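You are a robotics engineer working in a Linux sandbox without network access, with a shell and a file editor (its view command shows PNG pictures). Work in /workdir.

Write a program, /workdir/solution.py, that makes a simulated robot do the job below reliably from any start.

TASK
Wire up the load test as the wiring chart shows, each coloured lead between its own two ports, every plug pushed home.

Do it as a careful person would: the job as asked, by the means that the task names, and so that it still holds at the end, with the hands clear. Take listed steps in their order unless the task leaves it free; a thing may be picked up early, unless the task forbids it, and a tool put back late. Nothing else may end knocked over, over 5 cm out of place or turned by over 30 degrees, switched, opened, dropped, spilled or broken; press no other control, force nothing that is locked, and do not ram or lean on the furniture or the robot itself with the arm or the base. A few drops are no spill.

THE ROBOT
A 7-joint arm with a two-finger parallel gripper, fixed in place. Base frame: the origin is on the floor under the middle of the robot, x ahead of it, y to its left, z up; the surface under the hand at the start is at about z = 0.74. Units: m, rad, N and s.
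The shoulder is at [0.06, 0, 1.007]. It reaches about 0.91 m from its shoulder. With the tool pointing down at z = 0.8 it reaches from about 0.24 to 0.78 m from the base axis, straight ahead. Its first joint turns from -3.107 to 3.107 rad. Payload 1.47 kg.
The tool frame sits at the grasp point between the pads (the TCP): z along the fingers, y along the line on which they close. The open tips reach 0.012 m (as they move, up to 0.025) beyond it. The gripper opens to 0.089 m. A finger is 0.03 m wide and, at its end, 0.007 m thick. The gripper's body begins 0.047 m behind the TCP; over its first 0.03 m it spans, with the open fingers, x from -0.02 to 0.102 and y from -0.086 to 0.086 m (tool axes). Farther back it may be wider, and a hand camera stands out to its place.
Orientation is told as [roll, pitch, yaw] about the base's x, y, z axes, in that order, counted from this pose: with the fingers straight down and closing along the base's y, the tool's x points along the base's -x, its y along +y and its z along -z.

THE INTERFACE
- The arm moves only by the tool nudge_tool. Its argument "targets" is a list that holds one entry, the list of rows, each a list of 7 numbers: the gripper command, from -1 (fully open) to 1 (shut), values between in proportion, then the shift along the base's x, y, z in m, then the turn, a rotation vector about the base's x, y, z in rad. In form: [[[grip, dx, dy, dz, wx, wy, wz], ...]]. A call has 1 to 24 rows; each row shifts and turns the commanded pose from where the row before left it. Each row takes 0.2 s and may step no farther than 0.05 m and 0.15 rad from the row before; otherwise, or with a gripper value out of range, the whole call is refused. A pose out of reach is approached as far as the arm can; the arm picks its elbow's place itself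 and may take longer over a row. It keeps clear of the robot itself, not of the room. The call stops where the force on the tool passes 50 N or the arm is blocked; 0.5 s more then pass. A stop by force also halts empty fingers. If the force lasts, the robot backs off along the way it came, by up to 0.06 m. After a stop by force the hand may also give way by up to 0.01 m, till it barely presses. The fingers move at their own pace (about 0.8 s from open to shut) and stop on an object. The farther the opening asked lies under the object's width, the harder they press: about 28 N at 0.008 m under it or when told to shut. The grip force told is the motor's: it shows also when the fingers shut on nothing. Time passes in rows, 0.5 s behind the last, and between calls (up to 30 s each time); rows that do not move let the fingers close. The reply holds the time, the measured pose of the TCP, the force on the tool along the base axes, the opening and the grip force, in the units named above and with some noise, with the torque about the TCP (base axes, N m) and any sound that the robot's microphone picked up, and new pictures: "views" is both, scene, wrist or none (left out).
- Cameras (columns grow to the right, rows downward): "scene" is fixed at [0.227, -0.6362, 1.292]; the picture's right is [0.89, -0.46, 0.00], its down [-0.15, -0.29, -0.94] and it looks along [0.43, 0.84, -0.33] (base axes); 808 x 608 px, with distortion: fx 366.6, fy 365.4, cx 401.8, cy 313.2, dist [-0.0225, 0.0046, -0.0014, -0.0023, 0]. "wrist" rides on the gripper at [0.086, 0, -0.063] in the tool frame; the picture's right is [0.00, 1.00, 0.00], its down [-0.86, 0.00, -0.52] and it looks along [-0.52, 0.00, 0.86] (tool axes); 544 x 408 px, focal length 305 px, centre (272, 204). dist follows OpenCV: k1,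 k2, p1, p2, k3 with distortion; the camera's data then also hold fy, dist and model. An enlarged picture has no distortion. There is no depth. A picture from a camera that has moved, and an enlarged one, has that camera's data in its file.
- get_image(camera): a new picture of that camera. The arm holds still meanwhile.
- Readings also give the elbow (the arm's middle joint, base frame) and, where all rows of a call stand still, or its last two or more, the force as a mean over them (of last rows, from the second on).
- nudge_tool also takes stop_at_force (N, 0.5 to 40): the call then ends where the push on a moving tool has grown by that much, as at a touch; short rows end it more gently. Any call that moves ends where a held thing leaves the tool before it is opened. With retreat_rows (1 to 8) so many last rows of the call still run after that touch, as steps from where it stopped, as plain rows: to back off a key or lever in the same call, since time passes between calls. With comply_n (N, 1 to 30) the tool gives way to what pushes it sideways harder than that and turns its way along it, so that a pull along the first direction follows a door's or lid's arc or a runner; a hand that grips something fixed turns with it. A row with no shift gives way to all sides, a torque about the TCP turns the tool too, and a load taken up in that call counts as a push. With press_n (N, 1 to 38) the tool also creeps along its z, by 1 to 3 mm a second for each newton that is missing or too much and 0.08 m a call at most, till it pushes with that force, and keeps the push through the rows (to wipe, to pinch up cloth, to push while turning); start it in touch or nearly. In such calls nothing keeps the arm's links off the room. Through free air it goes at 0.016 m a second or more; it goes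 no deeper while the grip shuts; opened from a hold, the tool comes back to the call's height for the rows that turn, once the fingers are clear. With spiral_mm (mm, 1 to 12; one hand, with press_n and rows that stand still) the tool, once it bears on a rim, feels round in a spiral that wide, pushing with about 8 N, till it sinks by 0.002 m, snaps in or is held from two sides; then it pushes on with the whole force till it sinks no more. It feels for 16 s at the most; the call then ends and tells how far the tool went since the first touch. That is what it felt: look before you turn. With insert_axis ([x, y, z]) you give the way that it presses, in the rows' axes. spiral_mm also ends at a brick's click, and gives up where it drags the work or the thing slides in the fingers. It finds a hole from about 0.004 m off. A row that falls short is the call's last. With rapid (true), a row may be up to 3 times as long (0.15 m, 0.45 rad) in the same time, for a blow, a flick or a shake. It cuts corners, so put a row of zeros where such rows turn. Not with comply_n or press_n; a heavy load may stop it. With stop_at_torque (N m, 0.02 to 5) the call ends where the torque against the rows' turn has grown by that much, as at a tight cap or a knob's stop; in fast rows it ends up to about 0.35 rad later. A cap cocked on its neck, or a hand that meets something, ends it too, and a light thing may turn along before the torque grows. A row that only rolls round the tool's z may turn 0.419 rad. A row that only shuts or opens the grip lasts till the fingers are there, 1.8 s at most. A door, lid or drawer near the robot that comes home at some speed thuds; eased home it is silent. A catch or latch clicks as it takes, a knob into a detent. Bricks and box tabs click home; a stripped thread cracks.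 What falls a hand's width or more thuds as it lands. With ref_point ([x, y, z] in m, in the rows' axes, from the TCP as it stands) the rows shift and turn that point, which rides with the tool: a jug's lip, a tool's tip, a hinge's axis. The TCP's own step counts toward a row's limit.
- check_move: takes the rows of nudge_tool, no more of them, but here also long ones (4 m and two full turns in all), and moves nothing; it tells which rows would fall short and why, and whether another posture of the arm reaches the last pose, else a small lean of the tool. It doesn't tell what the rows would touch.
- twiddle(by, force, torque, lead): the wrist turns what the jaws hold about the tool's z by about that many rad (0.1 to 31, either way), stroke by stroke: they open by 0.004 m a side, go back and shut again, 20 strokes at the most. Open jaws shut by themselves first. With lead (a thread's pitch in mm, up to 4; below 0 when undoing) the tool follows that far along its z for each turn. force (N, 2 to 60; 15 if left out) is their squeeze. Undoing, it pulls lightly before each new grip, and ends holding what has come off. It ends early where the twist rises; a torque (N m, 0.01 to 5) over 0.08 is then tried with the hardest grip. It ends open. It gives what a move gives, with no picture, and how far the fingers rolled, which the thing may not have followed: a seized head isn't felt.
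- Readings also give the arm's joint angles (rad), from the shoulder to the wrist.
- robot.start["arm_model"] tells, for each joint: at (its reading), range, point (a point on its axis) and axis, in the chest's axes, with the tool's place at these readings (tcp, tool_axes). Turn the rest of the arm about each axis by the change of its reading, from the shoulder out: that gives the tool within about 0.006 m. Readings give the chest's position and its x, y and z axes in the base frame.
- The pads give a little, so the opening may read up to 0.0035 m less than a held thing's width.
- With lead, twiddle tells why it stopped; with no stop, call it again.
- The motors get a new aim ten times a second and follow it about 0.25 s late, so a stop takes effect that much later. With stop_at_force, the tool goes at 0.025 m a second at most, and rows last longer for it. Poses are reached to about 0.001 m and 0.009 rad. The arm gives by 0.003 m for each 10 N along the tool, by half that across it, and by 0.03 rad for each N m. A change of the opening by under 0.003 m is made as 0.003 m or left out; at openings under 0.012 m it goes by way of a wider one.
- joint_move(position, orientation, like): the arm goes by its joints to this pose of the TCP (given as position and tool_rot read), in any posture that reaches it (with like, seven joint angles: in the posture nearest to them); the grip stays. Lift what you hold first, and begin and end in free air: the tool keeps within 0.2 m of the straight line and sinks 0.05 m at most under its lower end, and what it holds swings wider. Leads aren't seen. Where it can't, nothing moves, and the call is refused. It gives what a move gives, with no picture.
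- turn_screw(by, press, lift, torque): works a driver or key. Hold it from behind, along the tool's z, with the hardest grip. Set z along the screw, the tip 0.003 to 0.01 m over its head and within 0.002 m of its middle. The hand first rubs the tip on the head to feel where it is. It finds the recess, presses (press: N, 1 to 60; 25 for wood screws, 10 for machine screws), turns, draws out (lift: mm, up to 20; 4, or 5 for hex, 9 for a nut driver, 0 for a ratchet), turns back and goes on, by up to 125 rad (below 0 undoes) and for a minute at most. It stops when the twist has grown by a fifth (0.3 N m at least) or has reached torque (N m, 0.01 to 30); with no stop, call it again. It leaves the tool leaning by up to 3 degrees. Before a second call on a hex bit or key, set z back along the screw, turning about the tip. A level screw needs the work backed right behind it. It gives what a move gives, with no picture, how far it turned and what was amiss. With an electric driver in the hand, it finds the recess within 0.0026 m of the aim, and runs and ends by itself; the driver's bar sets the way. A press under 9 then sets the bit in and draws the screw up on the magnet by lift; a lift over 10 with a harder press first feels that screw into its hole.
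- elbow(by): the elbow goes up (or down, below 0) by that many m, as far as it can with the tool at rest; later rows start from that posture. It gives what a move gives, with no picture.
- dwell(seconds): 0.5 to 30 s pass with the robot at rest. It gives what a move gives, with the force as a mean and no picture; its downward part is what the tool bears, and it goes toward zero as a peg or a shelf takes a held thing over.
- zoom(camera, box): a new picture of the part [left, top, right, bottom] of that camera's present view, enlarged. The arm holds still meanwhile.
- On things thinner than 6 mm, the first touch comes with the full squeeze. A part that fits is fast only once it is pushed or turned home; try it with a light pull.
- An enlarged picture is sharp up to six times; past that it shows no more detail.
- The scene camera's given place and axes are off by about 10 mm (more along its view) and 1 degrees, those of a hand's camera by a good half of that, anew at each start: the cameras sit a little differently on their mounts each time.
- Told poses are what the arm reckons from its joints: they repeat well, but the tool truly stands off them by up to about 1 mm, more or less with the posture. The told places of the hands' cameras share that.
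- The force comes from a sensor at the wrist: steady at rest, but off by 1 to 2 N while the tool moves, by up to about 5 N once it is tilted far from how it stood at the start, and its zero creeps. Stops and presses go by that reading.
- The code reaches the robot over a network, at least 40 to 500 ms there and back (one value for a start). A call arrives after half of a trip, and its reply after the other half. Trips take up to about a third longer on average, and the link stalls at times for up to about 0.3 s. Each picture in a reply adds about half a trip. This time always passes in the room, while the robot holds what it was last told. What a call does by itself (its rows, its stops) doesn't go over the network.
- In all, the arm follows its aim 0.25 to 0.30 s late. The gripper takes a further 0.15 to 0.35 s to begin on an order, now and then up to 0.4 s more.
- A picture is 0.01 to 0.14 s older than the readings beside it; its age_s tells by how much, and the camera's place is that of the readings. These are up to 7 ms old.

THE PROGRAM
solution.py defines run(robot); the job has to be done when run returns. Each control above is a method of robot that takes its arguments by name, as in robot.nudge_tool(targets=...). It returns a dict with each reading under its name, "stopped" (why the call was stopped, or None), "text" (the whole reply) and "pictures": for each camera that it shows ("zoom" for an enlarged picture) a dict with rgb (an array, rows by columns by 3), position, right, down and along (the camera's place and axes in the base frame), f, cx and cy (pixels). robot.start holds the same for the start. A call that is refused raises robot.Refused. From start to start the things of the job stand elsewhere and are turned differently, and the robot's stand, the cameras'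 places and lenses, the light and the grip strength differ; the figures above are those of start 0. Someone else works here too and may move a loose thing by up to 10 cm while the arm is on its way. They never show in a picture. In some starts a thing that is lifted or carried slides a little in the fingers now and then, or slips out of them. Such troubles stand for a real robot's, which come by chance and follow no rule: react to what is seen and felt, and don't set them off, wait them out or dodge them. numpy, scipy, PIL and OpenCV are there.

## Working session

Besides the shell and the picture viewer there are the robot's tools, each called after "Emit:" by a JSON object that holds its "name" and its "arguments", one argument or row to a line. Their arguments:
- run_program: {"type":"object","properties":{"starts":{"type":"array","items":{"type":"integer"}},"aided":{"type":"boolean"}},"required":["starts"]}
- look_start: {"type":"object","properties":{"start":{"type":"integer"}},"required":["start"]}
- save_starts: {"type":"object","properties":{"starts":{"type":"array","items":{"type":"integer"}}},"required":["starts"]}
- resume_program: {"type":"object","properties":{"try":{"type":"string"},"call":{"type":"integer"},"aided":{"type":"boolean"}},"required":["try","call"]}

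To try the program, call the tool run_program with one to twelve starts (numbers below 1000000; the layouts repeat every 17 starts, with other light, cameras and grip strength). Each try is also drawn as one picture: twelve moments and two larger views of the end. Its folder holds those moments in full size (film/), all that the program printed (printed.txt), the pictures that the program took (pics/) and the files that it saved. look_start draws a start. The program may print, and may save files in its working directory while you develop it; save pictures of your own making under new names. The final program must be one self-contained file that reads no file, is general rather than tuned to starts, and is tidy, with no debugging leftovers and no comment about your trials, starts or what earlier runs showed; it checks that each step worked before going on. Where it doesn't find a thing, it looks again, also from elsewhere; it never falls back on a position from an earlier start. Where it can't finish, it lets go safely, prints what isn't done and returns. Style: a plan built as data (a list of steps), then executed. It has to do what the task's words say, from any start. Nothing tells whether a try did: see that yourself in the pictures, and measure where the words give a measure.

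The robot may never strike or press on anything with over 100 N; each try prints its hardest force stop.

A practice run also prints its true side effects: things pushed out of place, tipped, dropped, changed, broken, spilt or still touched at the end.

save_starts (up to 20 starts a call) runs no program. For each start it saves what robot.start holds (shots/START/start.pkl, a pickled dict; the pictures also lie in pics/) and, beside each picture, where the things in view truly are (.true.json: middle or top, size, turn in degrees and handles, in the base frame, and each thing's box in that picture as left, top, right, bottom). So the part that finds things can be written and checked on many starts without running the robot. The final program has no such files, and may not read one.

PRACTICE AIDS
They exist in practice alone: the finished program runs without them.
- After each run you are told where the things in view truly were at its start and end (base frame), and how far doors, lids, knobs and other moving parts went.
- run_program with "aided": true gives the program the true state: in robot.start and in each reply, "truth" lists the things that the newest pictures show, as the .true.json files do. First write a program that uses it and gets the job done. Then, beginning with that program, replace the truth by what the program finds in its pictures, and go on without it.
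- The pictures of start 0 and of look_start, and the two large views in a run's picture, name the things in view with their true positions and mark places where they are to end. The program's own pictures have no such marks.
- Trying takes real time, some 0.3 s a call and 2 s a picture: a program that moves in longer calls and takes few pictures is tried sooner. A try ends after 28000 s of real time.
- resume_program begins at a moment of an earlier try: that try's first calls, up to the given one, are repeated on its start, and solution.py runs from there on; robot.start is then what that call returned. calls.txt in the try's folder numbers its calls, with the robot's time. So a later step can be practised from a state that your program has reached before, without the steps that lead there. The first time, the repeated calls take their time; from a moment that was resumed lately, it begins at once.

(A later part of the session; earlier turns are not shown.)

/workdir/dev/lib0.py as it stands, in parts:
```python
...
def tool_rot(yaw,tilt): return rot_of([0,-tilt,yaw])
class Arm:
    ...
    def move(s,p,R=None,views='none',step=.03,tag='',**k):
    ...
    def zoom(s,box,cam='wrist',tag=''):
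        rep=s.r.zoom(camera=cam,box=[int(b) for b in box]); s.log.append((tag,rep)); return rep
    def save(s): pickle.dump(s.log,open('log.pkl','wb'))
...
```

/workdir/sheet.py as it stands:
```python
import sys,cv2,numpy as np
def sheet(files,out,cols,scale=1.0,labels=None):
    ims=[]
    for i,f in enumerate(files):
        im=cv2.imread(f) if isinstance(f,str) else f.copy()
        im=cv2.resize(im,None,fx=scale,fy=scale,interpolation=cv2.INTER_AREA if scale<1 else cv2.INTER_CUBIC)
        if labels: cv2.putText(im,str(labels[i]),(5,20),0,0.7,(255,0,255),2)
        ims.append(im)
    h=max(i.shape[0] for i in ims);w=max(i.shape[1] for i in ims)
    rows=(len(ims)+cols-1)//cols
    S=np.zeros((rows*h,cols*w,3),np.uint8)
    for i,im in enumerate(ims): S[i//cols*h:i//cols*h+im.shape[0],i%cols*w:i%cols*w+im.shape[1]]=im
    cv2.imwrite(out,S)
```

```bash
cd /workdir; cat runs/004*/printed.txt | cut -c1-900
```

```text
 move [0.5  0.2  0.86] -> [0.5006, 0.2003, 0.8595] [-0.002, -0.263, 0.002] F [-0.8, -0.2, -0.6] 0.0888 None 2.4 1.1
    q [0.581, 0.075, -0.131, 2.37, -0.234, 0.471, -2.494] [0.1261, 0.0351, 1.2949] [5.585, -0.524]
CHECK [([0.5, 0.2, 0.8], 30, 15), ([0.5, 0.2, 0.8], 60, 15), ([0.5, 0.2, 0.8], 90, 15)] 
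    {'stopped': None, 'text': 'would fall short: row 3 (row 3: joint 7 at its end (1 is at the shoulder); short by 0.0 m and 0.436 rad; another posture of the arm reaches the last pose)', 'would fall short': 'row 3 (row 3: joint 7 at its end (1 is at the shoulder); short by 0.0 m and 0.436 rad; another posture of the arm reaches the last pose)'} 0.20486879348754883
CHECK [([0.5, 0.2, 0.8], 0, 15), ([0.5, 0, 0.8], 0, 15), ([0.5, -0.2, 0.8], 0, 15), ([0.5, -0.4, 0.8], 0, 15), ([0.5, -0.55, 0.8], 0, 15)] 
    {'stopped': None, 'text': 'would fall short: row 4, 5 (row 4: joint 7 at its end (1 is at the shoulder); short by 0.061 m and 0.0 rad; another posture of the arm reaches the last pose)', 'would fall short': 'row 4, 5 (row 4: joint 7 at its end (1 is at the shoulder); short by 0.061 m and 0.0 rad; another posture of the arm reaches the last pose)'} 0.35247182846069336
CHECK [([0.5, 0.2, 0.8], 0, 15), ([0.85, 0.2, 0.8], 0, 15)] 
    {'stopped': None, 'text': 'would fall short: row 2 (row 2: the arm is stretched; short by 0.032 m and 0.0 rad; no clear posture reaches the last pose from here; it does with the tool turned by [0.0, -0.524, 0.0] rad about the base axes)', 'would fall short': 'row 2 (row 2: the arm is stretched; short by 0.032 m and 0.0 rad; no clear posture reaches the last pose from here; it does with the tool turned by [0.0, -0.524, 0.0] rad about the base axes)'} 0.2998020648956299
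CHECK [([0.5, 0.2, 0.8], 0, 15)] 
    {'stopped': None, 'text': 'every row is in reach', 'every row is in reach': ''} 0.10663890838623047
 move [0.5  0.2  0.82] -> [0.4992, 0.1994, 0.8196] [0.002, -0.262, 0.346] F [-0.5, -0.7, -1.7] 0.0888 None 4.3 0.6
    q [0.482, 0.159, -0.052, 2.424, -0.042, 0.298, -3.019] [0.148, 0.0432, 1.2882] [6.283, 0.0]
 move [0.5  0.2  0.82] -> [0.4999, 0.2005, 0.8205] [-0.004, -0.265, 0.702] F [-0.1, -1.1, -1.0] 0.0888 None 5.6 0.6
    q [-0.668, 0.339, 1.03, 2.389, -0.546, 0.37, -3.054] [0.1839, -0.041, 1.274] [6.283, -0.349]
 move [0.5  0.2  0.82] -> [0.5, 0.1992, 0.8203] [0.002, -0.257, 1.046] F [-0.5, -0.8, -1.2] 0.0888 None 6.9 0.8
    q [-1.0, 0.951, 1.422, 2.271, -1.164, 0.829, -3.06] [0.235, -0.1759, 1.171] [6.283, 0.0]
 move [0.5  0.2  0.82] -> [0.4994, 0.2006, 0.8196] [0.0, -0.256, 1.145] F [0.5, -1.0, -0.9] 0.0888 None 8.2 0.6
    q [-0.995, 1.709, 1.714, 2.232, -1.614, 1.513, -3.061] [0.2621, -0.216, 0.9738] [6.109, 0.0]
 move [0.5  0.2  0.82] -> [0.4994, 0.2004, 0.8198] [-0.002, -0.262, 0.696] F [0.0, -0.7, -0.8] 0.0888 None 9.6 0.6
    q [-0.99, 1.677, 1.707, 2.292, -1.71, 1.527, -2.552] [0.2641, -0.215, 0.9829] [5.585, -0.524]
 move [0.5  0.2  0.82] -> [0.5003, 0.1999, 0.8205] [0.005, -0.263, -0.003] F [-0.6, -0.3, -1.1] 0.0888 None 11.5 0.8
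    q [-0.89, 1.614, 1.717, 2.281, -1.766, 1.656, -1.775] [0.285, -0.1949, 1.0019] [4.887, -1.222]
 move [0.55 0.   0.82] -> [0.5495, -0.0004, 0.8196] [-0.002, -0.258, 0.005] F [-1.3, -0.6, -1.0] 0.0888 None 13.6 1.1
    q [-1.367, 1.676, 1.716, 2.274, -1.759, 1.587, -2.264] [0.17, -0.2759, 0.9839] [5.411, -0.698]
 move [ 0.55 -0.2   0.82] -> [0.5504, -0.1996, 0.8202] [-0.004, -0.265, 0.003] F [-0.9, -0.4, -1.3] 0.0888 None 15.6 0.9
    q [-1.681, 1.717, 1.728, 2.115, -1.726, 1.538, -2.735] [0.0799, -0.2948, 0.9723] [5.76, -0.175]
 move [ 0.55 -0.35  0.82] -> [0.5492, -0.3489, 0.8207] [0.0, -0.258, -0.016] F [-0.9, -0.5, -1.0] 0.0888 None 17.6 0.8
    q [-1.723, 1.592, 1.667, 1.787, -1.592, 1.412, -3.061] [0.0679, -0.2981, 1.0059] [6.109, 0.0]
 move [ 0.55 -0.5   0.82] -> [0.5493, -0.3484, 0.8206] [0.0, -0.26, -0.016] F [-0.4, -0.4, -0.9] 0.0888 None 18.5 0.6
    q [-1.723, 1.592, 1.667, 1.789, -1.592, 1.412, -3.06] [0.0679, -0.2981, 1.0059] [6.109, 0.0]
 move [ 0.55 -0.2   0.82] -> [0.5501, -0.2, 0.8202] [-0.002, -0.262, 0.002] F [-0.6, -0.4, -0.9] 0.0888 None 20.2 0.7
    q [-1.695, 1.573, 1.658, 2.108, -1.635, 1.407, -2.723] [0.0761, -0.2971, 1.011] [5.76, -0.175]
 move [0.55 0.2  0.82] -> [0.5508, 0.1997, 0.8197] [-0.002, -0.262, 0.0] F [-0.6, 0.1, -0.9] 0.0888 None 23.7 1.5
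    q [-0.829, 1.463, 1.639, 2.107, -1.695, 1.503, -1.852] [0.2949, -0.179, 1.042] [5.061, -1.222]
clock: 29.4
position: [0.4996, -0.2002, 0.9002]
tool_rot: [-0.004, -0.262, 0.0]
contact_force: [-1.0, -0.2, -1.1]
torque: [0.03, -0.19, 0.0]
opening: 0.0888
finger_force: 0.0
joint angles: [-0.606, -0.01, 0.147, 2.335, 0.204, 0.588, 2.527]
elbow: [0.105, -0.0208, 1.301]
chest position: [-0.0002, -0.0, 1.0071]
chest axes: [[1.0, 0.0, 0.0], [0.0, 1.0, 0.0], [0.0, 0.0, 1.0]]
 move [ 0.55 -0.2   0.82] -> [0.5504, -0.2005, 0.8193] [0.005, -0.26, 0.002] F [-0.8, -0.7, -1.0] 0.0888 None 31.0 1.0
    q [-0.552, 0.295, 0.147, 2.22, 0.175, 0.4, 2.569] [0.1789, -0.0639, 1.272] [1.047, -6.283]
 move [0.55 0.   0.82] -> [0.5497, 0.0005, 0.8201] [-0.002, -0.257, -0.002] F [-0.7, -0.5, -0.8] 0.0888 None 33.4 1.0
    q [0.206, 0.182, -0.195, 2.393, 0.091, 0.316, 3.079] [0.163, 0.011, 1.286] [0.0, -6.283]
 move [0.55 0.2  0.82] -> [0.5506, 0.1998, 0.8209] [0.0, -0.265, -0.002] F [-0.8, -0.1, -0.9] 0.0888 None 35.5 0.9
    q [1.443, 0.56, -1.031, 2.183, 0.733, 0.517, 3.065] [0.127, 0.171, 1.2409] [0.175, -6.283]
 move [0.55 0.35 0.82] -> [0.5479, 0.3499, 0.8186] [0.004, -0.26, 0.012] F [-0.5, -0.6, -0.8] 0.0888 None 37.5 1.1
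    q [1.733, 1.515, -1.606, 1.792, 1.532, 1.333, 3.065] [0.0651, 0.2969, 1.025] [0.0, -6.109]
 move [0.55 0.5  0.82] -> [0.5481, 0.3485, 0.8184] [0.003, -0.26, 0.009] F [-0.5, -0.2, -0.6] 0.0888 None 38.4 0.4
    q [1.731, 1.513, -1.604, 1.794, 1.531, 1.332, 3.067] [0.0652, 0.2969, 1.0261] [0.0, -6.109]
```

```bash
cd /workdir; cat dev/lib0.py > solution.py; cat >> solution.py <<'E'
def run(robot):
    a=Arm(robot)
    try:
        a.grip=-1.
        side=np.sign(robot.start['joint angles'][6])
        for az in (20,55,-15):
            az=np.radians(az)
            b=az-side*np.radians(15)
            r=a.move([.06+.3*np.cos(b),.3*np.sin(b),1.08],tool_rot(az,np.radians(35)),views='wrist',tag='survey',step=.045)
            print(r['joint angles'],r['elbow'])
        a.zoom([136,204,408,408],tag='fingers')
    finally: a.save()
E
```

```text
(no output)
```

Emit:
{"name": "run_program", "arguments": {
  "starts": [0,1,2,3,4,5,6,7,8,9,10,11]
}}

```text
start 0: the program ran to its end; ended at 9 s after 4 calls; force stops 0; side effects: none; picture: runs/005_start0/film.png
truly, at the start (base frame, m): red lead middle [0.355, 0.283, 0.742]; red plug middle [0.398, 0.419, 0.746], turned -31.0 degrees; red plug middle [0.456, 0.383, 0.746], turned -31.0 degrees; yellow lead middle [0.223, 0.435, 0.742]; yellow plug middle [0.313, 0.545, 0.746], turned -53.0 degrees; yellow plug middle [0.354, 0.491, 0.746], turned -53.0 degrees; black lead middle [0.501, 0.144, 0.742]; black plug middle [0.59, 0.255, 0.746], turned -52.0 degrees; black plug middle [0.631, 0.201, 0.746], turned -52.0 degrees; green lead middle [0.404, 0.202, 0.742]; green plug middle [0.488, 0.317, 0.746], turned -50.0 degrees; green plug middle [0.532, 0.264, 0.746], turned -50.0 degrees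; orange lead middle [0.688, -0.087, 0.742]; orange plug middle [0.739, 0.047, 0.746], turned -35.0 degrees; orange plug middle [0.795, 0.008, 0.746], turned -35.0 degrees; blue lead middle [0.584, 0.017, 0.742]
truly, at the end (base frame, m): red lead middle [0.355, 0.283, 0.742]; red plug middle [0.398, 0.419, 0.746], turned -31.0 degrees; red plug middle [0.456, 0.383, 0.746], turned -31.0 degrees; yellow lead middle [0.223, 0.435, 0.742]; yellow plug middle [0.313, 0.545, 0.746], turned -53.0 degrees; yellow plug middle [0.354, 0.491, 0.746], turned -53.0 degrees; black lead middle [0.501, 0.144, 0.742]; black plug middle [0.59, 0.255, 0.746], turned -52.0 degrees; black plug middle [0.631, 0.201, 0.746], turned -52.0 degrees; green lead middle [0.404, 0.202, 0.742]; green plug middle [0.488, 0.317, 0.746], turned -50.0 degrees; green plug middle [0.532, 0.264, 0.746], turned -50.0 degrees; orange lead middle [0.688, -0.087, 0.742]; orange plug middle [0.739, 0.047, 0.746], turned -35.0 degrees; orange plug middle [0.795, 0.008, 0.746], turned -35.0 degrees; blue lead middle [0.584, 0.017, 0.742]
survey move [0.3057 0.1721 1.08  ] -> [0.3056, 0.1723, 1.0806] [-0.005, -0.609, 0.354] F [-0.7, 0.1, -0.7] 0.0889 None 2.0 1.4
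[1.316, -1.194, -0.298, 2.688, -0.745, 1.232, -2.241] [0.011, -0.2502, 1.161]
survey move [0.1626 0.2819 1.08  ] -> [0.1627, 0.2819, 1.0799] [0.002, -0.608, 0.953] F [0.0, -0.2, -0.2] 0.0889 None 4.3 1.5
[1.681, -1.147, -0.182, 2.712, -0.565, 1.098, -2.391] [0.0969, -0.2431, 1.175]
survey move [0.36 0.   1.08] -> [0.3604, -0.0006, 1.0791] [0.007, -0.614, -0.263] F [-1.0, 0.2, -1.1] 0.0889 None 7.7 2.2
[1.021, -1.311, -0.412, 2.665, -0.944, 1.45, -2.063] [-0.0641, -0.2421, 1.1289]

start 1: the program ran to its end; ended at 9 s after 4 calls; force stops 0; side effects: none; picture: runs/005_start1/film.png
truly, at the start (base frame, m): red lead middle [0.093, 0.484, 0.742]; red plug middle [0.201, 0.577, 0.746], turned -63.0 degrees; red plug middle [0.231, 0.517, 0.746], turned -63.0 degrees; yellow lead middle [0.013, 0.552, 0.742]; yellow plug middle [0.117, 0.649, 0.746], turned -61.0 degrees; yellow plug middle [0.15, 0.59, 0.746], turned -61.0 degrees; black lead middle [0.332, 0.289, 0.742]; black plug middle [0.452, 0.365, 0.746], turned -71.0 degrees; black plug middle [0.474, 0.301, 0.746], turned -71.0 degrees; green lead middle [0.261, 0.406, 0.742]; green plug middle [0.379, 0.485, 0.746], turned -70.0 degrees; green plug middle [0.403, 0.421, 0.746], turned -70.0 degrees; orange lead middle [0.512, 0.005, 0.743]; orange plug middle [0.538, 0.144, 0.746], turned -27.0 degrees; orange plug middle [0.601, 0.118, 0.746], turned -24.0 degrees; blue lead middle [0.5, 0.122, 0.742]
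truly, at the end (base frame, m): red lead middle [0.093, 0.484, 0.742]; red plug middle [0.201, 0.577, 0.746], turned -63.0 degrees; red plug middle [0.231, 0.517, 0.746], turned -63.0 degrees; yellow lead middle [0.013, 0.552, 0.742]; yellow plug middle [0.117, 0.649, 0.746], turned -61.0 degrees; yellow plug middle [0.15, 0.59, 0.746], turned -61.0 degrees; black lead middle [0.332, 0.289, 0.742]; black plug middle [0.452, 0.365, 0.746], turned -71.0 degrees; black plug middle [0.474, 0.301, 0.746], turned -71.0 degrees; green lead middle [0.261, 0.406, 0.742]; green plug middle [0.379, 0.485, 0.746], turned -70.0 degrees; green plug middle [0.403, 0.421, 0.746], turned -70.0 degrees; orange lead middle [0.512, 0.005, 0.743]; orange plug middle [0.538, 0.144, 0.746], turned -27.0 degrees; orange plug middle [0.601, 0.118, 0.746], turned -24.0 degrees; blue lead middle [0.5, 0.122, 0.742]
survey move [0.3057 0.1721 1.08  ] -> [0.3061, 0.1727, 1.0805] [0.002, -0.607, 0.349] F [-0.1, 0.1, -0.2] 0.0887 None 3.2 1.9
[1.258, -1.18, -0.276, 2.691, -0.705, 1.194, -2.274] [-0.0039, -0.244, 1.166]
survey move [0.1626 0.2819 1.08  ] -> [0.163, 0.2814, 1.0806] [-0.004, -0.613, 0.956] F [-0.1, -0.1, 0.1] 0.0887 None 5.3 1.5
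[1.632, -1.145, -0.152, 2.719, -0.529, 1.075, -2.426] [0.0829, -0.2439, 1.1752]
survey move [0.36 0.   1.08] -> [0.3598, 0.0006, 1.0781] [-0.002, -0.61, -0.256] F [0.0, 0.2, 0.0] 0.0887 None 9.1 2.3
[0.963, -1.283, -0.393, 2.672, -0.909, 1.408, -2.093] [-0.0762, -0.2309, 1.1371]

start 2: the program ran to its end; ended at 9 s after 4 calls; force stops 0; side effects: none; picture: runs/005_start2/film.png
truly, at the start (base frame, m): red lead middle [0.205, 0.496, 0.742]; red plug middle [0.29, 0.61, 0.746], turned -51.0 degrees; red plug middle [0.333, 0.557, 0.746], turned -51.0 degrees; yellow lead middle [0.012, 0.579, 0.742]; yellow plug middle [0.13, 0.658, 0.746], turned -70.0 degrees; yellow plug middle [0.154, 0.594, 0.746], turned -70.0 degrees; black lead middle [0.314, 0.351, 0.743]; black plug middle [0.444, 0.411, 0.746], turned -77.0 degrees; black plug middle [0.455, 0.343, 0.746], turned -81.0 degrees; green lead middle [0.245, 0.386, 0.743]; green plug middle [0.345, 0.493, 0.746], turned -58.0 degrees; green plug middle [0.373, 0.437, 0.747], turned -49.0 degrees; orange lead middle [0.46, 0.076, 0.741]; orange plug middle [0.509, 0.209, 0.746], turned -37.0 degrees; orange plug middle [0.566, 0.171, 0.746], turned -34.0 degrees; blue lead middle [0.492, 0.191, 0.742]
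truly, at the end (base frame, m): red lead middle [0.205, 0.496, 0.742]; red plug middle [0.29, 0.61, 0.746], turned -51.0 degrees; red plug middle [0.333, 0.557, 0.746], turned -51.0 degrees; yellow lead middle [0.012, 0.579, 0.742]; yellow plug middle [0.13, 0.658, 0.746], turned -70.0 degrees; yellow plug middle [0.154, 0.594, 0.746], turned -70.0 degrees; black lead middle [0.314, 0.351, 0.743]; black plug middle [0.444, 0.411, 0.746], turned -77.0 degrees; black plug middle [0.455, 0.343, 0.746], turned -81.0 degrees; green lead middle [0.245, 0.386, 0.743]; green plug middle [0.345, 0.493, 0.746], turned -58.0 degrees; green plug middle [0.373, 0.437, 0.747], turned -49.0 degrees; orange lead middle [0.46, 0.076, 0.741]; orange plug middle [0.509, 0.209, 0.746], turned -37.0 degrees; orange plug middle [0.566, 0.171, 0.746], turned -34.0 degrees; blue lead middle [0.492, 0.191, 0.742]
survey move [0.3057 0.1721 1.08  ] -> [0.3058, 0.1719, 1.0795] [0.007, -0.611, 0.346] F [0.3, 0.2, 0.1] 0.0888 None 2.0 1.5
[1.258, -1.189, -0.278, 2.7, -0.709, 1.192, -2.272] [-0.0042, -0.245, 1.1629]
survey move [0.1626 0.2819 1.08  ] -> [0.162, 0.2825, 1.0804] [-0.012, -0.609, 0.967] F [-0.1, 0.3, 0.0] 0.0888 None 4.4 1.7
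[1.62, -1.134, -0.141, 2.714, -0.515, 1.073, -2.44] [0.0792, -0.243, 1.1779]
survey move [0.36 0.   1.08] -> [0.3603, -0.0014, 1.0801] [0.005, -0.611, -0.262] F [0.0, 0.6, 0.3] 0.0888 None 7.8 2.1
[0.951, -1.283, -0.394, 2.667, -0.904, 1.4, -2.103] [-0.0789, -0.2289, 1.1369]

start 3: the program ran to its end; ended at 8 s after 4 calls; force stops 0; side effects: none; picture: runs/005_start3/film.png
truly, at the start (base frame, m): red lead middle [0.211, 0.442, 0.742]; red plug middle [0.274, 0.561, 0.746], turned -35.0 degrees; red plug middle [0.335, 0.524, 0.746], turned -46.0 degrees; yellow lead middle [0.138, 0.499, 0.742]; yellow plug middle [0.164, 0.639, 0.746], turned -21.0 degrees; yellow plug middle [0.225, 0.611, 0.746], turned -25.0 degrees; black lead middle [0.28, 0.282, 0.743]; black plug middle [0.38, 0.382, 0.746], turned -57.0 degrees; black plug middle [0.417, 0.324, 0.746], turned -60.0 degrees; green lead middle [0.263, 0.362, 0.743]; green plug middle [0.337, 0.485, 0.746], turned -44.0 degrees; green plug middle [0.384, 0.436, 0.746], turned -45.0 degrees; orange lead middle [0.596, -0.021, 0.742]; orange plug middle [0.604, 0.122, 0.746], turned -17.0 degrees; orange plug middle [0.669, 0.102, 0.746], turned -17.0 degrees; blue lead middle [0.401, 0.118, 0.742]
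truly, at the end (base frame, m): red lead middle [0.211, 0.442, 0.742]; yellow lead middle [0.138, 0.499, 0.742]; black lead middle [0.28, 0.282, 0.743]; black plug middle [0.38, 0.382, 0.746], turned -57.0 degrees; black plug middle [0.417, 0.324, 0.746], turned -60.0 degrees; green lead middle [0.263, 0.362, 0.743]; green plug middle [0.337, 0.485, 0.746], turned -44.0 degrees; green plug middle [0.384, 0.436, 0.746], turned -45.0 degrees; orange lead middle [0.596, -0.021, 0.742]; orange plug middle [0.604, 0.122, 0.746], turned -17.0 degrees; orange plug middle [0.669, 0.102, 0.746], turned -17.0 degrees; blue lead middle [0.401, 0.118, 0.742]; blue plug middle [0.466, 0.245, 0.746], turned -41.0 degrees; blue plug middle [0.517, 0.2, 0.746], turned -41.0 degrees
survey move [0.3057 0.1721 1.08  ] -> [0.3053, 0.1725, 1.0794] [0.005, -0.612, 0.349] F [-0.2, -0.1, 0.1] 0.0887 None 2.2 1.6
[1.278, -1.194, -0.284, 2.698, -0.721, 1.203, -2.262] [0.001, -0.2469, 1.1621]
survey move [0.1626 0.2819 1.08  ] -> [0.1623, 0.2819, 1.0811] [-0.009, -0.615, 0.96] F [0.0, -0.1, -0.1] 0.0887 None 4.3 1.6
[1.634, -1.141, -0.148, 2.717, -0.529, 1.077, -2.426] [0.083, -0.2439, 1.176]
survey move [0.36 0.   1.08] -> [0.361, -0.0011, 1.0792] [0.004, -0.607, -0.262] F [0.2, 0.2, -0.2] 0.0887 None 7.3 2.0
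[0.967, -1.283, -0.401, 2.663, -0.909, 1.41, -2.096] [-0.0751, -0.2319, 1.137]

start 4: the program ran to its end; ended at 7 s after 4 calls; force stops 0; side effects: none; picture: runs/005_start4/film.png
truly, at the start (base frame, m): red lead middle [0.193, 0.445, 0.744]; red plug middle [0.22, 0.584, 0.746], turned -25.0 degrees; red plug middle [0.281, 0.557, 0.746], turned -23.0 degrees; yellow lead middle [-0.018, 0.563, 0.742]; yellow plug middle [0.115, 0.613, 0.746], turned -83.0 degrees; yellow plug middle [0.123, 0.546, 0.746], turned -83.0 degrees; black lead middle [0.351, 0.245, 0.742]; black plug middle [0.421, 0.369, 0.746], turned -43.0 degrees; black plug middle [0.47, 0.323, 0.746], turned -43.0 degrees; green lead middle [0.2, 0.435, 0.744]; green plug middle [0.318, 0.508, 0.747], turned -66.0 degrees; green plug middle [0.343, 0.452, 0.746], turned -71.0 degrees; orange lead middle [0.44, 0.07, 0.743]; orange plug middle [0.557, 0.15, 0.747], turned -65.0 degrees; orange plug middle [0.582, 0.086, 0.746], turned -70.0 degrees; blue lead middle [0.486, 0.147, 0.743]
truly, at the end (base frame, m): red lead middle [0.193, 0.445, 0.744]; red plug middle [0.22, 0.584, 0.746], turned -25.0 degrees; red plug middle [0.281, 0.557, 0.746], turned -23.0 degrees; yellow lead middle [-0.018, 0.563, 0.742]; yellow plug middle [0.115, 0.613, 0.746], turned -83.0 degrees; yellow plug middle [0.123, 0.546, 0.746], turned -83.0 degrees; black lead middle [0.351, 0.245, 0.742]; black plug middle [0.421, 0.369, 0.746], turned -43.0 degrees; black plug middle [0.47, 0.323, 0.746], turned -43.0 degrees; green lead middle [0.2, 0.435, 0.744]; green plug middle [0.318, 0.508, 0.747], turned -66.0 degrees; green plug middle [0.343, 0.452, 0.746], turned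 -71.0 degrees; orange lead middle [0.44, 0.07, 0.743]; orange plug middle [0.557, 0.15, 0.747], turned -65.0 degrees; orange plug middle [0.582, 0.086, 0.746], turned -70.0 degrees; blue lead middle [0.486, 0.147, 0.743]
survey move [0.3057 0.1721 1.08  ] -> [0.3055, 0.1723, 1.0802] [-0.004, -0.609, 0.353] F [0.2, -0.2, 0.3] 0.0888 None 1.8 1.4
[1.126, -1.155, -0.209, 2.707, -0.607, 1.124, -2.361] [-0.037, -0.228, 1.1721]
survey move [0.1626 0.2819 1.08  ] -> [0.1625, 0.2827, 1.0804] [0.002, -0.609, 0.953] F [0.2, -0.4, -0.1] 0.0888 None 3.6 1.5
[1.508, -1.129, -0.082, 2.726, -0.412, 1.025, -2.52] [0.049, -0.2419, 1.1799]
survey move [0.36 0.   1.08] -> [0.361, -0.0016, 1.0802] [0.007, -0.611, -0.262] F [0.1, 0.0, 0.4] 0.0888 None 6.4 1.8
[0.817, -1.236, -0.353, 2.681, -0.824, 1.3, -2.178] [-0.1051, -0.202, 1.1499]

start 5: the program ran to its end; ended at 8 s after 4 calls; force stops 0; side effects: none; picture: runs/005_start5/film.png
truly, at the start (base frame, m): red lead middle [0.382, 0.285, 0.743]; red plug middle [0.534, 0.332, 0.746], turned -81.0 degrees; red plug middle [0.504, 0.263, 0.746], turned -86.0 degrees; yellow lead middle [0.307, 0.412, 0.742]; yellow plug middle [0.45, 0.409, 0.746], turned -105.0 degrees; yellow plug middle [0.432, 0.343, 0.746], turned -105.0 degrees; black lead middle [0.405, 0.011, 0.744]; black plug middle [0.542, 0.015, 0.747], turned 98.0 degrees; black plug middle [0.525, -0.048, 0.746], turned 62.0 degrees; green lead middle [0.367, 0.197, 0.742]; green plug middle [0.51, 0.188, 0.746], turned -105.0 degrees; green plug middle [0.489, 0.124, 0.746], turned -108.0 degrees; orange lead middle [0.369, -0.319, 0.742]; orange plug middle [0.509, -0.292, 0.746], turned -93.0 degrees; orange plug middle [0.505,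 -0.36, 0.746], turned -93.0 degrees; blue lead middle [0.411, -0.106, 0.742]
truly, at the end (base frame, m): red lead middle [0.382, 0.285, 0.743]; red plug middle [0.534, 0.332, 0.746], turned -81.0 degrees; red plug middle [0.504, 0.263, 0.746], turned -86.0 degrees; yellow lead middle [0.307, 0.412, 0.742]; black lead middle [0.405, 0.011, 0.744]; black plug middle [0.542, 0.015, 0.747], turned 98.0 degrees; black plug middle [0.525, -0.048, 0.746], turned 62.0 degrees; green lead middle [0.367, 0.197, 0.742]; green plug middle [0.51, 0.188, 0.746], turned -105.0 degrees; green plug middle [0.489, 0.124, 0.746], turned -108.0 degrees; orange lead middle [0.369, -0.319, 0.742]; orange plug middle [0.509, -0.292, 0.746], turned -93.0 degrees; orange plug middle [0.505, -0.36, 0.746], turned -93.0 degrees; blue lead middle [0.411, -0.106, 0.742]; blue plug middle [0.549, -0.119, 0.746], turned -112.0 degrees; blue plug middle [0.532, -0.185, 0.746], turned -109.0 degrees
survey move [0.3589 0.0261 1.08  ] -> [0.3585, 0.0262, 1.0792] [0.0, -0.611, 0.346] F [0.1, -0.4, -0.1] 0.0888 None 2.1 1.6
[-0.22, -1.136, 0.098, 2.731, 0.433, 1.03, 2.513] [-0.177, 0.0579, 1.1781]
survey move [0.2898 0.1928 1.08  ] -> [0.2899, 0.1937, 1.0809] [0.002, -0.615, 0.96] F [-0.1, 0.3, -0.1] 0.0888 None 4.2 1.4
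[0.162, -1.162, 0.222, 2.707, 0.63, 1.133, 2.342] [-0.1871, -0.0291, 1.1712]
survey move [ 0.3198 -0.15    1.08  ] -> [0.3198, -0.1504, 1.0798] [-0.003, -0.608, -0.26] F [0.3, 0.3, -0.3] 0.0888 None 7.3 1.9
[-0.344, -1.164, -0.215, 2.744, -0.084, 0.953, 2.939] [-0.1781, 0.073, 1.17]

start 6: the program ran to its end; ended at 7 s after 4 calls; force stops 0; side effects: none; picture: runs/005_start6/film.png
truly, at the start (base frame, m): red lead middle [0.393, 0.358, 0.742]; red plug middle [0.52, 0.421, 0.746], turned -77.0 degrees; red plug middle [0.535, 0.355, 0.746], turned -78.0 degrees; yellow lead middle [0.346, 0.588, 0.742]; yellow plug middle [0.483, 0.551, 0.746], turned -119.0 degrees; yellow plug middle [0.451, 0.491, 0.746], turned -119.0 degrees; black lead middle [0.405, 0.05, 0.744]; black plug middle [0.542, 0.085, 0.746], turned -93.0 degrees; black plug middle [0.539, 0.017, 0.746], turned -93.0 degrees; green lead middle [0.377, 0.15, 0.742]; green plug middle [0.501, 0.22, 0.746], turned -74.0 degrees; green plug middle [0.519, 0.155, 0.746], turned -74.0 degrees; orange lead middle [0.42, -0.266, 0.742]; orange plug middle [0.551, -0.21, 0.746], turned -80.0 degrees; orange plug middle [0.562, -0.277, 0.746], turned -80.0 degrees; blue lead middle [0.302, -0.008, 0.742]
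truly, at the end (base frame, m): red lead middle [0.393, 0.358, 0.742]; red plug middle [0.52, 0.421, 0.746], turned -77.0 degrees; red plug middle [0.535, 0.355, 0.746], turned -78.0 degrees; yellow lead middle [0.346, 0.588, 0.742]; yellow plug middle [0.483, 0.551, 0.746], turned -119.0 degrees; yellow plug middle [0.451, 0.491, 0.746], turned -119.0 degrees; black lead middle [0.405, 0.05, 0.744]; black plug middle [0.542, 0.085, 0.746], turned -93.0 degrees; black plug middle [0.539, 0.017, 0.746], turned -93.0 degrees; green lead middle [0.377, 0.15, 0.742]; green plug middle [0.501, 0.22, 0.746], turned -74.0 degrees; green plug middle [0.519, 0.155, 0.746], turned -74.0 degrees; orange lead middle [0.42, -0.266, 0.742]; orange plug middle [0.551, -0.21, 0.746], turned -80.0 degrees; orange plug middle [0.562, -0.277, 0.746], turned -80.0 degrees; blue lead middle [0.302, -0.008, 0.742]
survey move [0.3057 0.1721 1.08  ] -> [0.3051, 0.1728, 1.0801] [0.002, -0.609, 0.346] F [1.7, -0.1, -0.2] 0.0887 None 1.9 1.5
[1.21, -1.171, -0.25, 2.7, -0.67, 1.169, -2.299] [-0.016, -0.2389, 1.1682]
survey move [0.1626 0.2819 1.08  ] -> [0.1634, 0.2822, 1.0809] [-0.003, -0.611, 0.962] F [2.1, 0.1, 0.5] 0.0887 None 3.8 1.5
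[1.595, -1.138, -0.134, 2.719, -0.494, 1.058, -2.463] [0.073, -0.2439, 1.1768]
survey move [0.36 0.   1.08] -> [0.3608, -0.0016, 1.0787] [-0.002, -0.609, -0.264] F [1.1, 0.2, -0.6] 0.0887 None 6.8 2.1
[0.909, -1.26, -0.382, 2.67, -0.881, 1.37, -2.121] [-0.087, -0.22, 1.1431]

start 7: the program ran to its end; ended at 8 s after 4 calls; force stops 0; side effects: none; picture: runs/005_start7/film.png
truly, at the start (base frame, m): red lead middle [0.051, 0.566, 0.743]; red plug middle [0.145, 0.672, 0.746], turned -57.0 degrees; red plug middle [0.184, 0.616, 0.746], turned -57.0 degrees; yellow lead middle [-0.083, 0.56, 0.742]; yellow plug middle [0.029, 0.647, 0.746], turned -65.0 degrees; yellow plug middle [0.061, 0.58, 0.746], turned -69.0 degrees; black lead middle [0.32, 0.305, 0.742]; black plug middle [0.357, 0.443, 0.746], turned -29.0 degrees; black plug middle [0.417, 0.41, 0.746], turned -29.0 degrees; green lead middle [0.166, 0.458, 0.742]; green plug middle [0.273, 0.551, 0.746], turned -63.0 degrees; green plug middle [0.305, 0.491, 0.746], turned -63.0 degrees; orange lead middle [0.39, 0.107, 0.742]; orange plug middle [0.485, 0.207, 0.747], turned -52.0 degrees; orange plug middle [0.528, 0.154, 0.746], turned -53.0 degrees; blue lead middle [0.417, 0.167, 0.744]
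truly, at the end (base frame, m): red lead middle [0.051, 0.566, 0.743]; red plug middle [0.145, 0.672, 0.746], turned -57.0 degrees; red plug middle [0.184, 0.616, 0.746], turned -57.0 degrees; yellow lead middle [-0.083, 0.56, 0.742]; yellow plug middle [0.029, 0.647, 0.746], turned -65.0 degrees; yellow plug middle [0.061, 0.58, 0.746], turned -69.0 degrees; black lead middle [0.32, 0.305, 0.742]; black plug middle [0.357, 0.443, 0.746], turned -29.0 degrees; black plug middle [0.417, 0.41, 0.746], turned -29.0 degrees; green lead middle [0.166, 0.458, 0.742]; green plug middle [0.273, 0.551, 0.746], turned -63.0 degrees; green plug middle [0.305, 0.491, 0.746], turned -63.0 degrees; orange lead middle [0.39, 0.107, 0.742]; orange plug middle [0.485, 0.207, 0.747], turned -52.0 degrees; orange plug middle [0.528, 0.154, 0.746], turned -53.0 degrees; blue lead middle [0.417, 0.167, 0.744]
survey move [0.3057 0.1721 1.08  ] -> [0.3062, 0.1718, 1.0788] [0.005, -0.609, 0.345] F [-1.2, 0.5, -0.7] 0.0888 None 1.9 1.2
[1.052, -1.152, -0.178, 2.721, -0.55, 1.084, -2.41] [-0.0543, -0.2191, 1.174]
survey move [0.1626 0.2819 1.08  ] -> [0.1617, 0.2825, 1.0804] [-0.007, -0.611, 0.96] F [-1.3, 0.3, -0.5] 0.0888 None 4.1 1.4
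[1.45, -1.126, -0.04, 2.731, -0.36, 1.005, -2.567] [0.0329, -0.24, 1.1801]
survey move [0.36 0.   1.08] -> [0.3607, -0.0013, 1.0809] [0.007, -0.616, -0.262] F [-0.5, 0.7, -0.2] 0.0888 None 7.4 1.9
[0.738, -1.216, -0.319, 2.69, -0.775, 1.248, -2.222] [-0.1199, -0.1849, 1.1551]

start 8: the program ran to its end; ended at 7 s after 4 calls; force stops 0; side effects: none; picture: runs/005_start8/film.png
truly, at the start (base frame, m): red lead middle [0.372, 0.341, 0.742]; red plug middle [0.507, 0.384, 0.746], turned -86.0 degrees; red plug middle [0.512, 0.316, 0.746], turned -86.0 degrees; yellow lead middle [0.374, 0.525, 0.742]; yellow plug middle [0.516, 0.532, 0.746], turned -101.0 degrees; yellow plug middle [0.503, 0.465, 0.746], turned -101.0 degrees; black lead middle [0.391, 0.065, 0.743]; black plug middle [0.528, 0.109, 0.746], turned -86.0 degrees; black plug middle [0.529, 0.041, 0.746], turned -88.0 degrees; green lead middle [0.347, 0.217, 0.742]; green plug middle [0.484, 0.256, 0.746], turned -88.0 degrees; green plug middle [0.486, 0.188, 0.746], turned -88.0 degrees; orange lead middle [0.328, -0.128, 0.742]; orange plug middle [0.47, -0.143, 0.746], turned -110.0 degrees; orange plug middle [0.447, -0.207, 0.746], turned -110.0 degrees; blue lead middle [0.308, 0.001, 0.743]
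truly, at the end (base frame, m): red lead middle [0.372, 0.341, 0.742]; red plug middle [0.507, 0.384, 0.746], turned -86.0 degrees; red plug middle [0.512, 0.316, 0.746], turned -86.0 degrees; yellow lead middle [0.374, 0.525, 0.742]; yellow plug middle [0.516, 0.532, 0.746], turned -101.0 degrees; yellow plug middle [0.503, 0.465, 0.746], turned -101.0 degrees; black lead middle [0.391, 0.065, 0.743]; black plug middle [0.528, 0.109, 0.746], turned -86.0 degrees; black plug middle [0.529, 0.041, 0.746], turned -88.0 degrees; green lead middle [0.347, 0.217, 0.742]; green plug middle [0.484, 0.256, 0.746], turned -88.0 degrees; green plug middle [0.486, 0.188, 0.746], turned -88.0 degrees; orange lead middle [0.328, -0.128, 0.742]; orange plug middle [0.47, -0.143, 0.746], turned -110.0 degrees; orange plug middle [0.447, -0.207, 0.746], turned -110.0 degrees; blue lead middle [0.308, 0.001, 0.743]
survey move [0.3057 0.1721 1.08  ] -> [0.3057, 0.1712, 1.08] [0.0, -0.611, 0.351] F [0.2, -0.1, -1.3] 0.0888 None 1.8 1.2
[0.864, -1.134, -0.065, 2.733, -0.382, 1.012, -2.555] [-0.0958, -0.1871, 1.178]
survey move [0.1626 0.2819 1.08  ] -> [0.162, 0.2836, 1.0802] [0.002, -0.609, 0.958] F [0.6, -0.6, -0.9] 0.0888 None 3.7 1.2
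[1.293, -1.126, 0.052, 2.738, -0.195, 0.963, -2.705] [-0.009, -0.2321, 1.1799]
survey move [0.36 0.   1.08] -> [0.3612, -0.0018, 1.0806] [0.0, -0.607, -0.267] F [-0.2, 0.3, -1.1] 0.0888 None 6.6 1.7
[0.524, -1.154, -0.22, 2.704, -0.62, 1.129, -2.351] [-0.1479, -0.133, 1.173]

start 9: the program ran to its end; ended at 7 s after 4 calls; force stops 0; side effects: none; picture: runs/005_start9/film.png
truly, at the start (base frame, m): red lead middle [0.131, 0.354, 0.743]; red plug middle [0.159, 0.498, 0.746], turned -25.0 degrees; red plug middle [0.221, 0.458, 0.747], turned -22.0 degrees; yellow lead middle [0.05, 0.572, 0.742]; yellow plug middle [0.125, 0.693, 0.746], turned -46.0 degrees; yellow plug middle [0.173, 0.644, 0.746], turned -46.0 degrees; black lead middle [0.221, 0.377, 0.743]; black plug middle [0.337, 0.459, 0.746], turned -68.0 degrees; black plug middle [0.362, 0.396, 0.746], turned -68.0 degrees; green lead middle [0.13, 0.505, 0.743]; green plug middle [0.234, 0.599, 0.746], turned -62.0 degrees; green plug middle [0.265, 0.539, 0.746], turned -63.0 degrees; orange lead middle [0.427, 0.125, 0.743]; orange plug middle [0.531, 0.23, 0.746], turned -58.0 degrees; orange plug middle [0.557, 0.165, 0.746], turned -52.0 degrees; blue lead middle [0.403, 0.161, 0.744]
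truly, at the end (base frame, m): red lead middle [0.131, 0.354, 0.743]; red plug middle [0.159, 0.498, 0.746], turned -25.0 degrees; red plug middle [0.221, 0.458, 0.747], turned -22.0 degrees; yellow lead middle [0.05, 0.572, 0.742]; yellow plug middle [0.125, 0.693, 0.746], turned -46.0 degrees; yellow plug middle [0.173, 0.644, 0.746], turned -46.0 degrees; black lead middle [0.221, 0.377, 0.743]; black plug middle [0.337, 0.459, 0.746], turned -68.0 degrees; black plug middle [0.362, 0.396, 0.746], turned -68.0 degrees; green lead middle [0.13, 0.505, 0.743]; green plug middle [0.234, 0.599, 0.746], turned -62.0 degrees; green plug middle [0.265, 0.539, 0.746], turned -63.0 degrees; orange lead middle [0.427, 0.125, 0.743]; orange plug middle [0.531, 0.23, 0.746], turned -58.0 degrees; orange plug middle [0.557, 0.165, 0.746], turned -52.0 degrees; blue lead middle [0.403, 0.161, 0.744]
survey move [0.3057 0.1721 1.08  ] -> [0.3055, 0.1716, 1.0801] [-0.002, -0.609, 0.349] F [0.0, -0.1, -0.3] 0.0887 None 1.8 1.2
[1.173, -1.166, -0.234, 2.704, -0.644, 1.152, -2.327] [-0.0251, -0.2339, 1.1689]
survey move [0.1626 0.2819 1.08  ] -> [0.1627, 0.2822, 1.0798] [0.0, -0.612, 0.96] F [-0.2, 0.1, 0.3] 0.0887 None 3.7 1.3
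[1.55, -1.136, -0.108, 2.728, -0.454, 1.037, -2.494] [0.0612, -0.244, 1.1779]
survey move [0.36 0.   1.08] -> [0.3597, -0.0013, 1.0803] [-0.003, -0.611, -0.262] F [0.1, 0.4, 0.1] 0.0887 None 6.7 1.8
[0.86, -1.244, -0.36, 2.674, -0.848, 1.339, -2.147] [-0.0969, -0.211, 1.1471]

start 10: the program ran to its end; ended at 8 s after 4 calls; force stops 0; side effects: none; picture: runs/005_start10/film.png
truly, at the start (base frame, m): red lead middle [0.362, 0.158, 0.742]; red plug middle [0.464, 0.257, 0.746], turned -60.0 degrees; red plug middle [0.498, 0.198, 0.746], turned -60.0 degrees; yellow lead middle [0.394, 0.313, 0.742]; yellow plug middle [0.509, 0.355, 0.746], turned -61.0 degrees; yellow plug middle [0.542, 0.295, 0.746], turned -61.0 degrees; black lead middle [0.383, -0.044, 0.745]; black plug middle [0.519, 0.001, 0.746], turned -80.0 degrees; black plug middle [0.524, -0.07, 0.746], turned -88.0 degrees; green lead middle [0.389, 0.016, 0.742]; green plug middle [0.494, 0.112, 0.746], turned -61.0 degrees; green plug middle [0.527, 0.052, 0.746], turned -63.0 degrees; orange lead middle [0.342, -0.317, 0.742]; orange plug middle [0.467, -0.247, 0.746], turned -75.0 degrees; orange plug middle [0.485, -0.313, 0.746], turned -75.0 degrees; blue lead middle [0.347, -0.111, 0.743]
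truly, at the end (base frame, m): red lead middle [0.362, 0.158, 0.742]; red plug middle [0.464, 0.257, 0.746], turned -60.0 degrees; red plug middle [0.498, 0.198, 0.746], turned -60.0 degrees; yellow lead middle [0.394, 0.313, 0.742]; yellow plug middle [0.509, 0.355, 0.746], turned -61.0 degrees; yellow plug middle [0.542, 0.295, 0.746], turned -61.0 degrees; black lead middle [0.383, -0.044, 0.745]; black plug middle [0.519, 0.001, 0.746], turned -80.0 degrees; black plug middle [0.524, -0.07, 0.746], turned -88.0 degrees; green lead middle [0.389, 0.016, 0.742]; green plug middle [0.494, 0.112, 0.746], turned -61.0 degrees; green plug middle [0.527, 0.052, 0.746], turned -63.0 degrees; orange lead middle [0.342, -0.317, 0.742]; orange plug middle [0.467, -0.247, 0.746], turned -75.0 degrees; orange plug middle [0.485, -0.313, 0.746], turned -75.0 degrees; blue lead middle [0.347, -0.111, 0.743]
survey move [0.3057 0.1721 1.08  ] -> [0.3059, 0.172, 1.0797] [-0.003, -0.611, 0.352] F [0.3, 0.4, 0.5] 0.0888 None 2.0 1.7
[0.829, -1.131, -0.042, 2.735, -0.349, 1.0, -2.583] [-0.1021, -0.18, 1.179]
survey move [0.1626 0.2819 1.08  ] -> [0.1617, 0.2827, 1.0794] [0.005, -0.607, 0.955] F [0.3, 0.1, 0.3] 0.0888 None 4.3 1.5
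[1.264, -1.133, 0.072, 2.744, -0.162, 0.962, -2.73] [-0.0168, -0.2312, 1.1789]
survey move [0.36 0.   1.08] -> [0.3609, -0.002, 1.081] [0.0, -0.609, -0.264] F [0.4, -0.6, 0.3] 0.0888 None 7.5 1.8
[0.489, -1.15, -0.202, 2.707, -0.592, 1.112, -2.379] [-0.1529, -0.125, 1.1729]

start 11: the program ran to its end; ended at 7 s after 4 calls; force stops 0; side effects: none; picture: runs/005_start11/film.png
truly, at the start (base frame, m): red lead middle [0.163, 0.474, 0.742]; red plug middle [0.183, 0.613, 0.746], turned -25.0 degrees; red plug middle [0.245, 0.592, 0.746], turned -24.0 degrees; yellow lead middle [0.006, 0.553, 0.742]; yellow plug middle [0.051, 0.688, 0.746], turned -32.0 degrees; yellow plug middle [0.109, 0.652, 0.746], turned -32.0 degrees; black lead middle [0.377, 0.259, 0.743]; black plug middle [0.419, 0.395, 0.746], turned -30.0 degrees; black plug middle [0.478, 0.36, 0.746], turned -34.0 degrees; green lead middle [0.215, 0.458, 0.744]; green plug middle [0.34, 0.528, 0.746], turned -75.0 degrees; green plug middle [0.357, 0.461, 0.746], turned -70.0 degrees; orange lead middle [0.442, 0.03, 0.742]; orange plug middle [0.487, 0.165, 0.746], turned -32.0 degrees; orange plug middle [0.545, 0.129, 0.746], turned -32.0 degrees; blue lead middle [0.413, 0.203, 0.743]
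truly, at the end (base frame, m): red lead middle [0.163, 0.474, 0.742]; red plug middle [0.183, 0.613, 0.746], turned -25.0 degrees; red plug middle [0.245, 0.592, 0.746], turned -24.0 degrees; yellow lead middle [0.006, 0.553, 0.742]; yellow plug middle [0.051, 0.688, 0.746], turned -32.0 degrees; yellow plug middle [0.109, 0.652, 0.746], turned -32.0 degrees; black lead middle [0.377, 0.259, 0.743]; black plug middle [0.419, 0.395, 0.746], turned -30.0 degrees; black plug middle [0.478, 0.36, 0.746], turned -34.0 degrees; green lead middle [0.215, 0.458, 0.744]; green plug middle [0.34, 0.528, 0.746], turned -75.0 degrees; green plug middle [0.357, 0.461, 0.746], turned -70.0 degrees; orange lead middle [0.442, 0.03, 0.742]; orange plug middle [0.487, 0.165, 0.746], turned -32.0 degrees; orange plug middle [0.545, 0.129, 0.746], turned -32.0 degrees; blue lead middle [0.413, 0.203, 0.743]
survey move [0.3057 0.1721 1.08  ] -> [0.3055, 0.1722, 1.0798] [0.002, -0.613, 0.344] F [0.8, 0.0, 0.3] 0.0888 None 1.9 1.3
[1.353, -1.211, -0.314, 2.69, -0.773, 1.253, -2.21] [0.02, -0.254, 1.1569]
survey move [0.1626 0.2819 1.08  ] -> [0.1626, 0.2817, 1.0806] [-0.005, -0.609, 0.967] F [1.3, 0.3, 0.4] 0.0888 None 3.7 1.4
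[1.719, -1.155, -0.201, 2.709, -0.593, 1.117, -2.379] [0.107, -0.2429, 1.172]
survey move [0.36 0.   1.08] -> [0.3599, -0.0006, 1.0783] [-0.001, -0.607, -0.26] F [0.4, 0.7, 0.2] 0.0888 None 6.6 1.8
[1.063, -1.319, -0.421, 2.658, -0.96, 1.489, -2.044] [-0.0531, -0.248, 1.1261]
```

```bash
cd /workdir; python3 -c "
from sheet import *
import pickle
ims=[];lab=[]
for i in (0,1,5,8):
    log=pickle.load(open(f'runs/005_start{i}/log.pkl','rb'))
    for t,r in log[1:]:
        for c,p in r.get('pictures',{}).items(): ims.append(p['rgb'][::-1,::-1,::-1]); lab.append(i)
sheet(ims,'v/a.png',4,0.8,lab)
"
```

```text
(no output)
```

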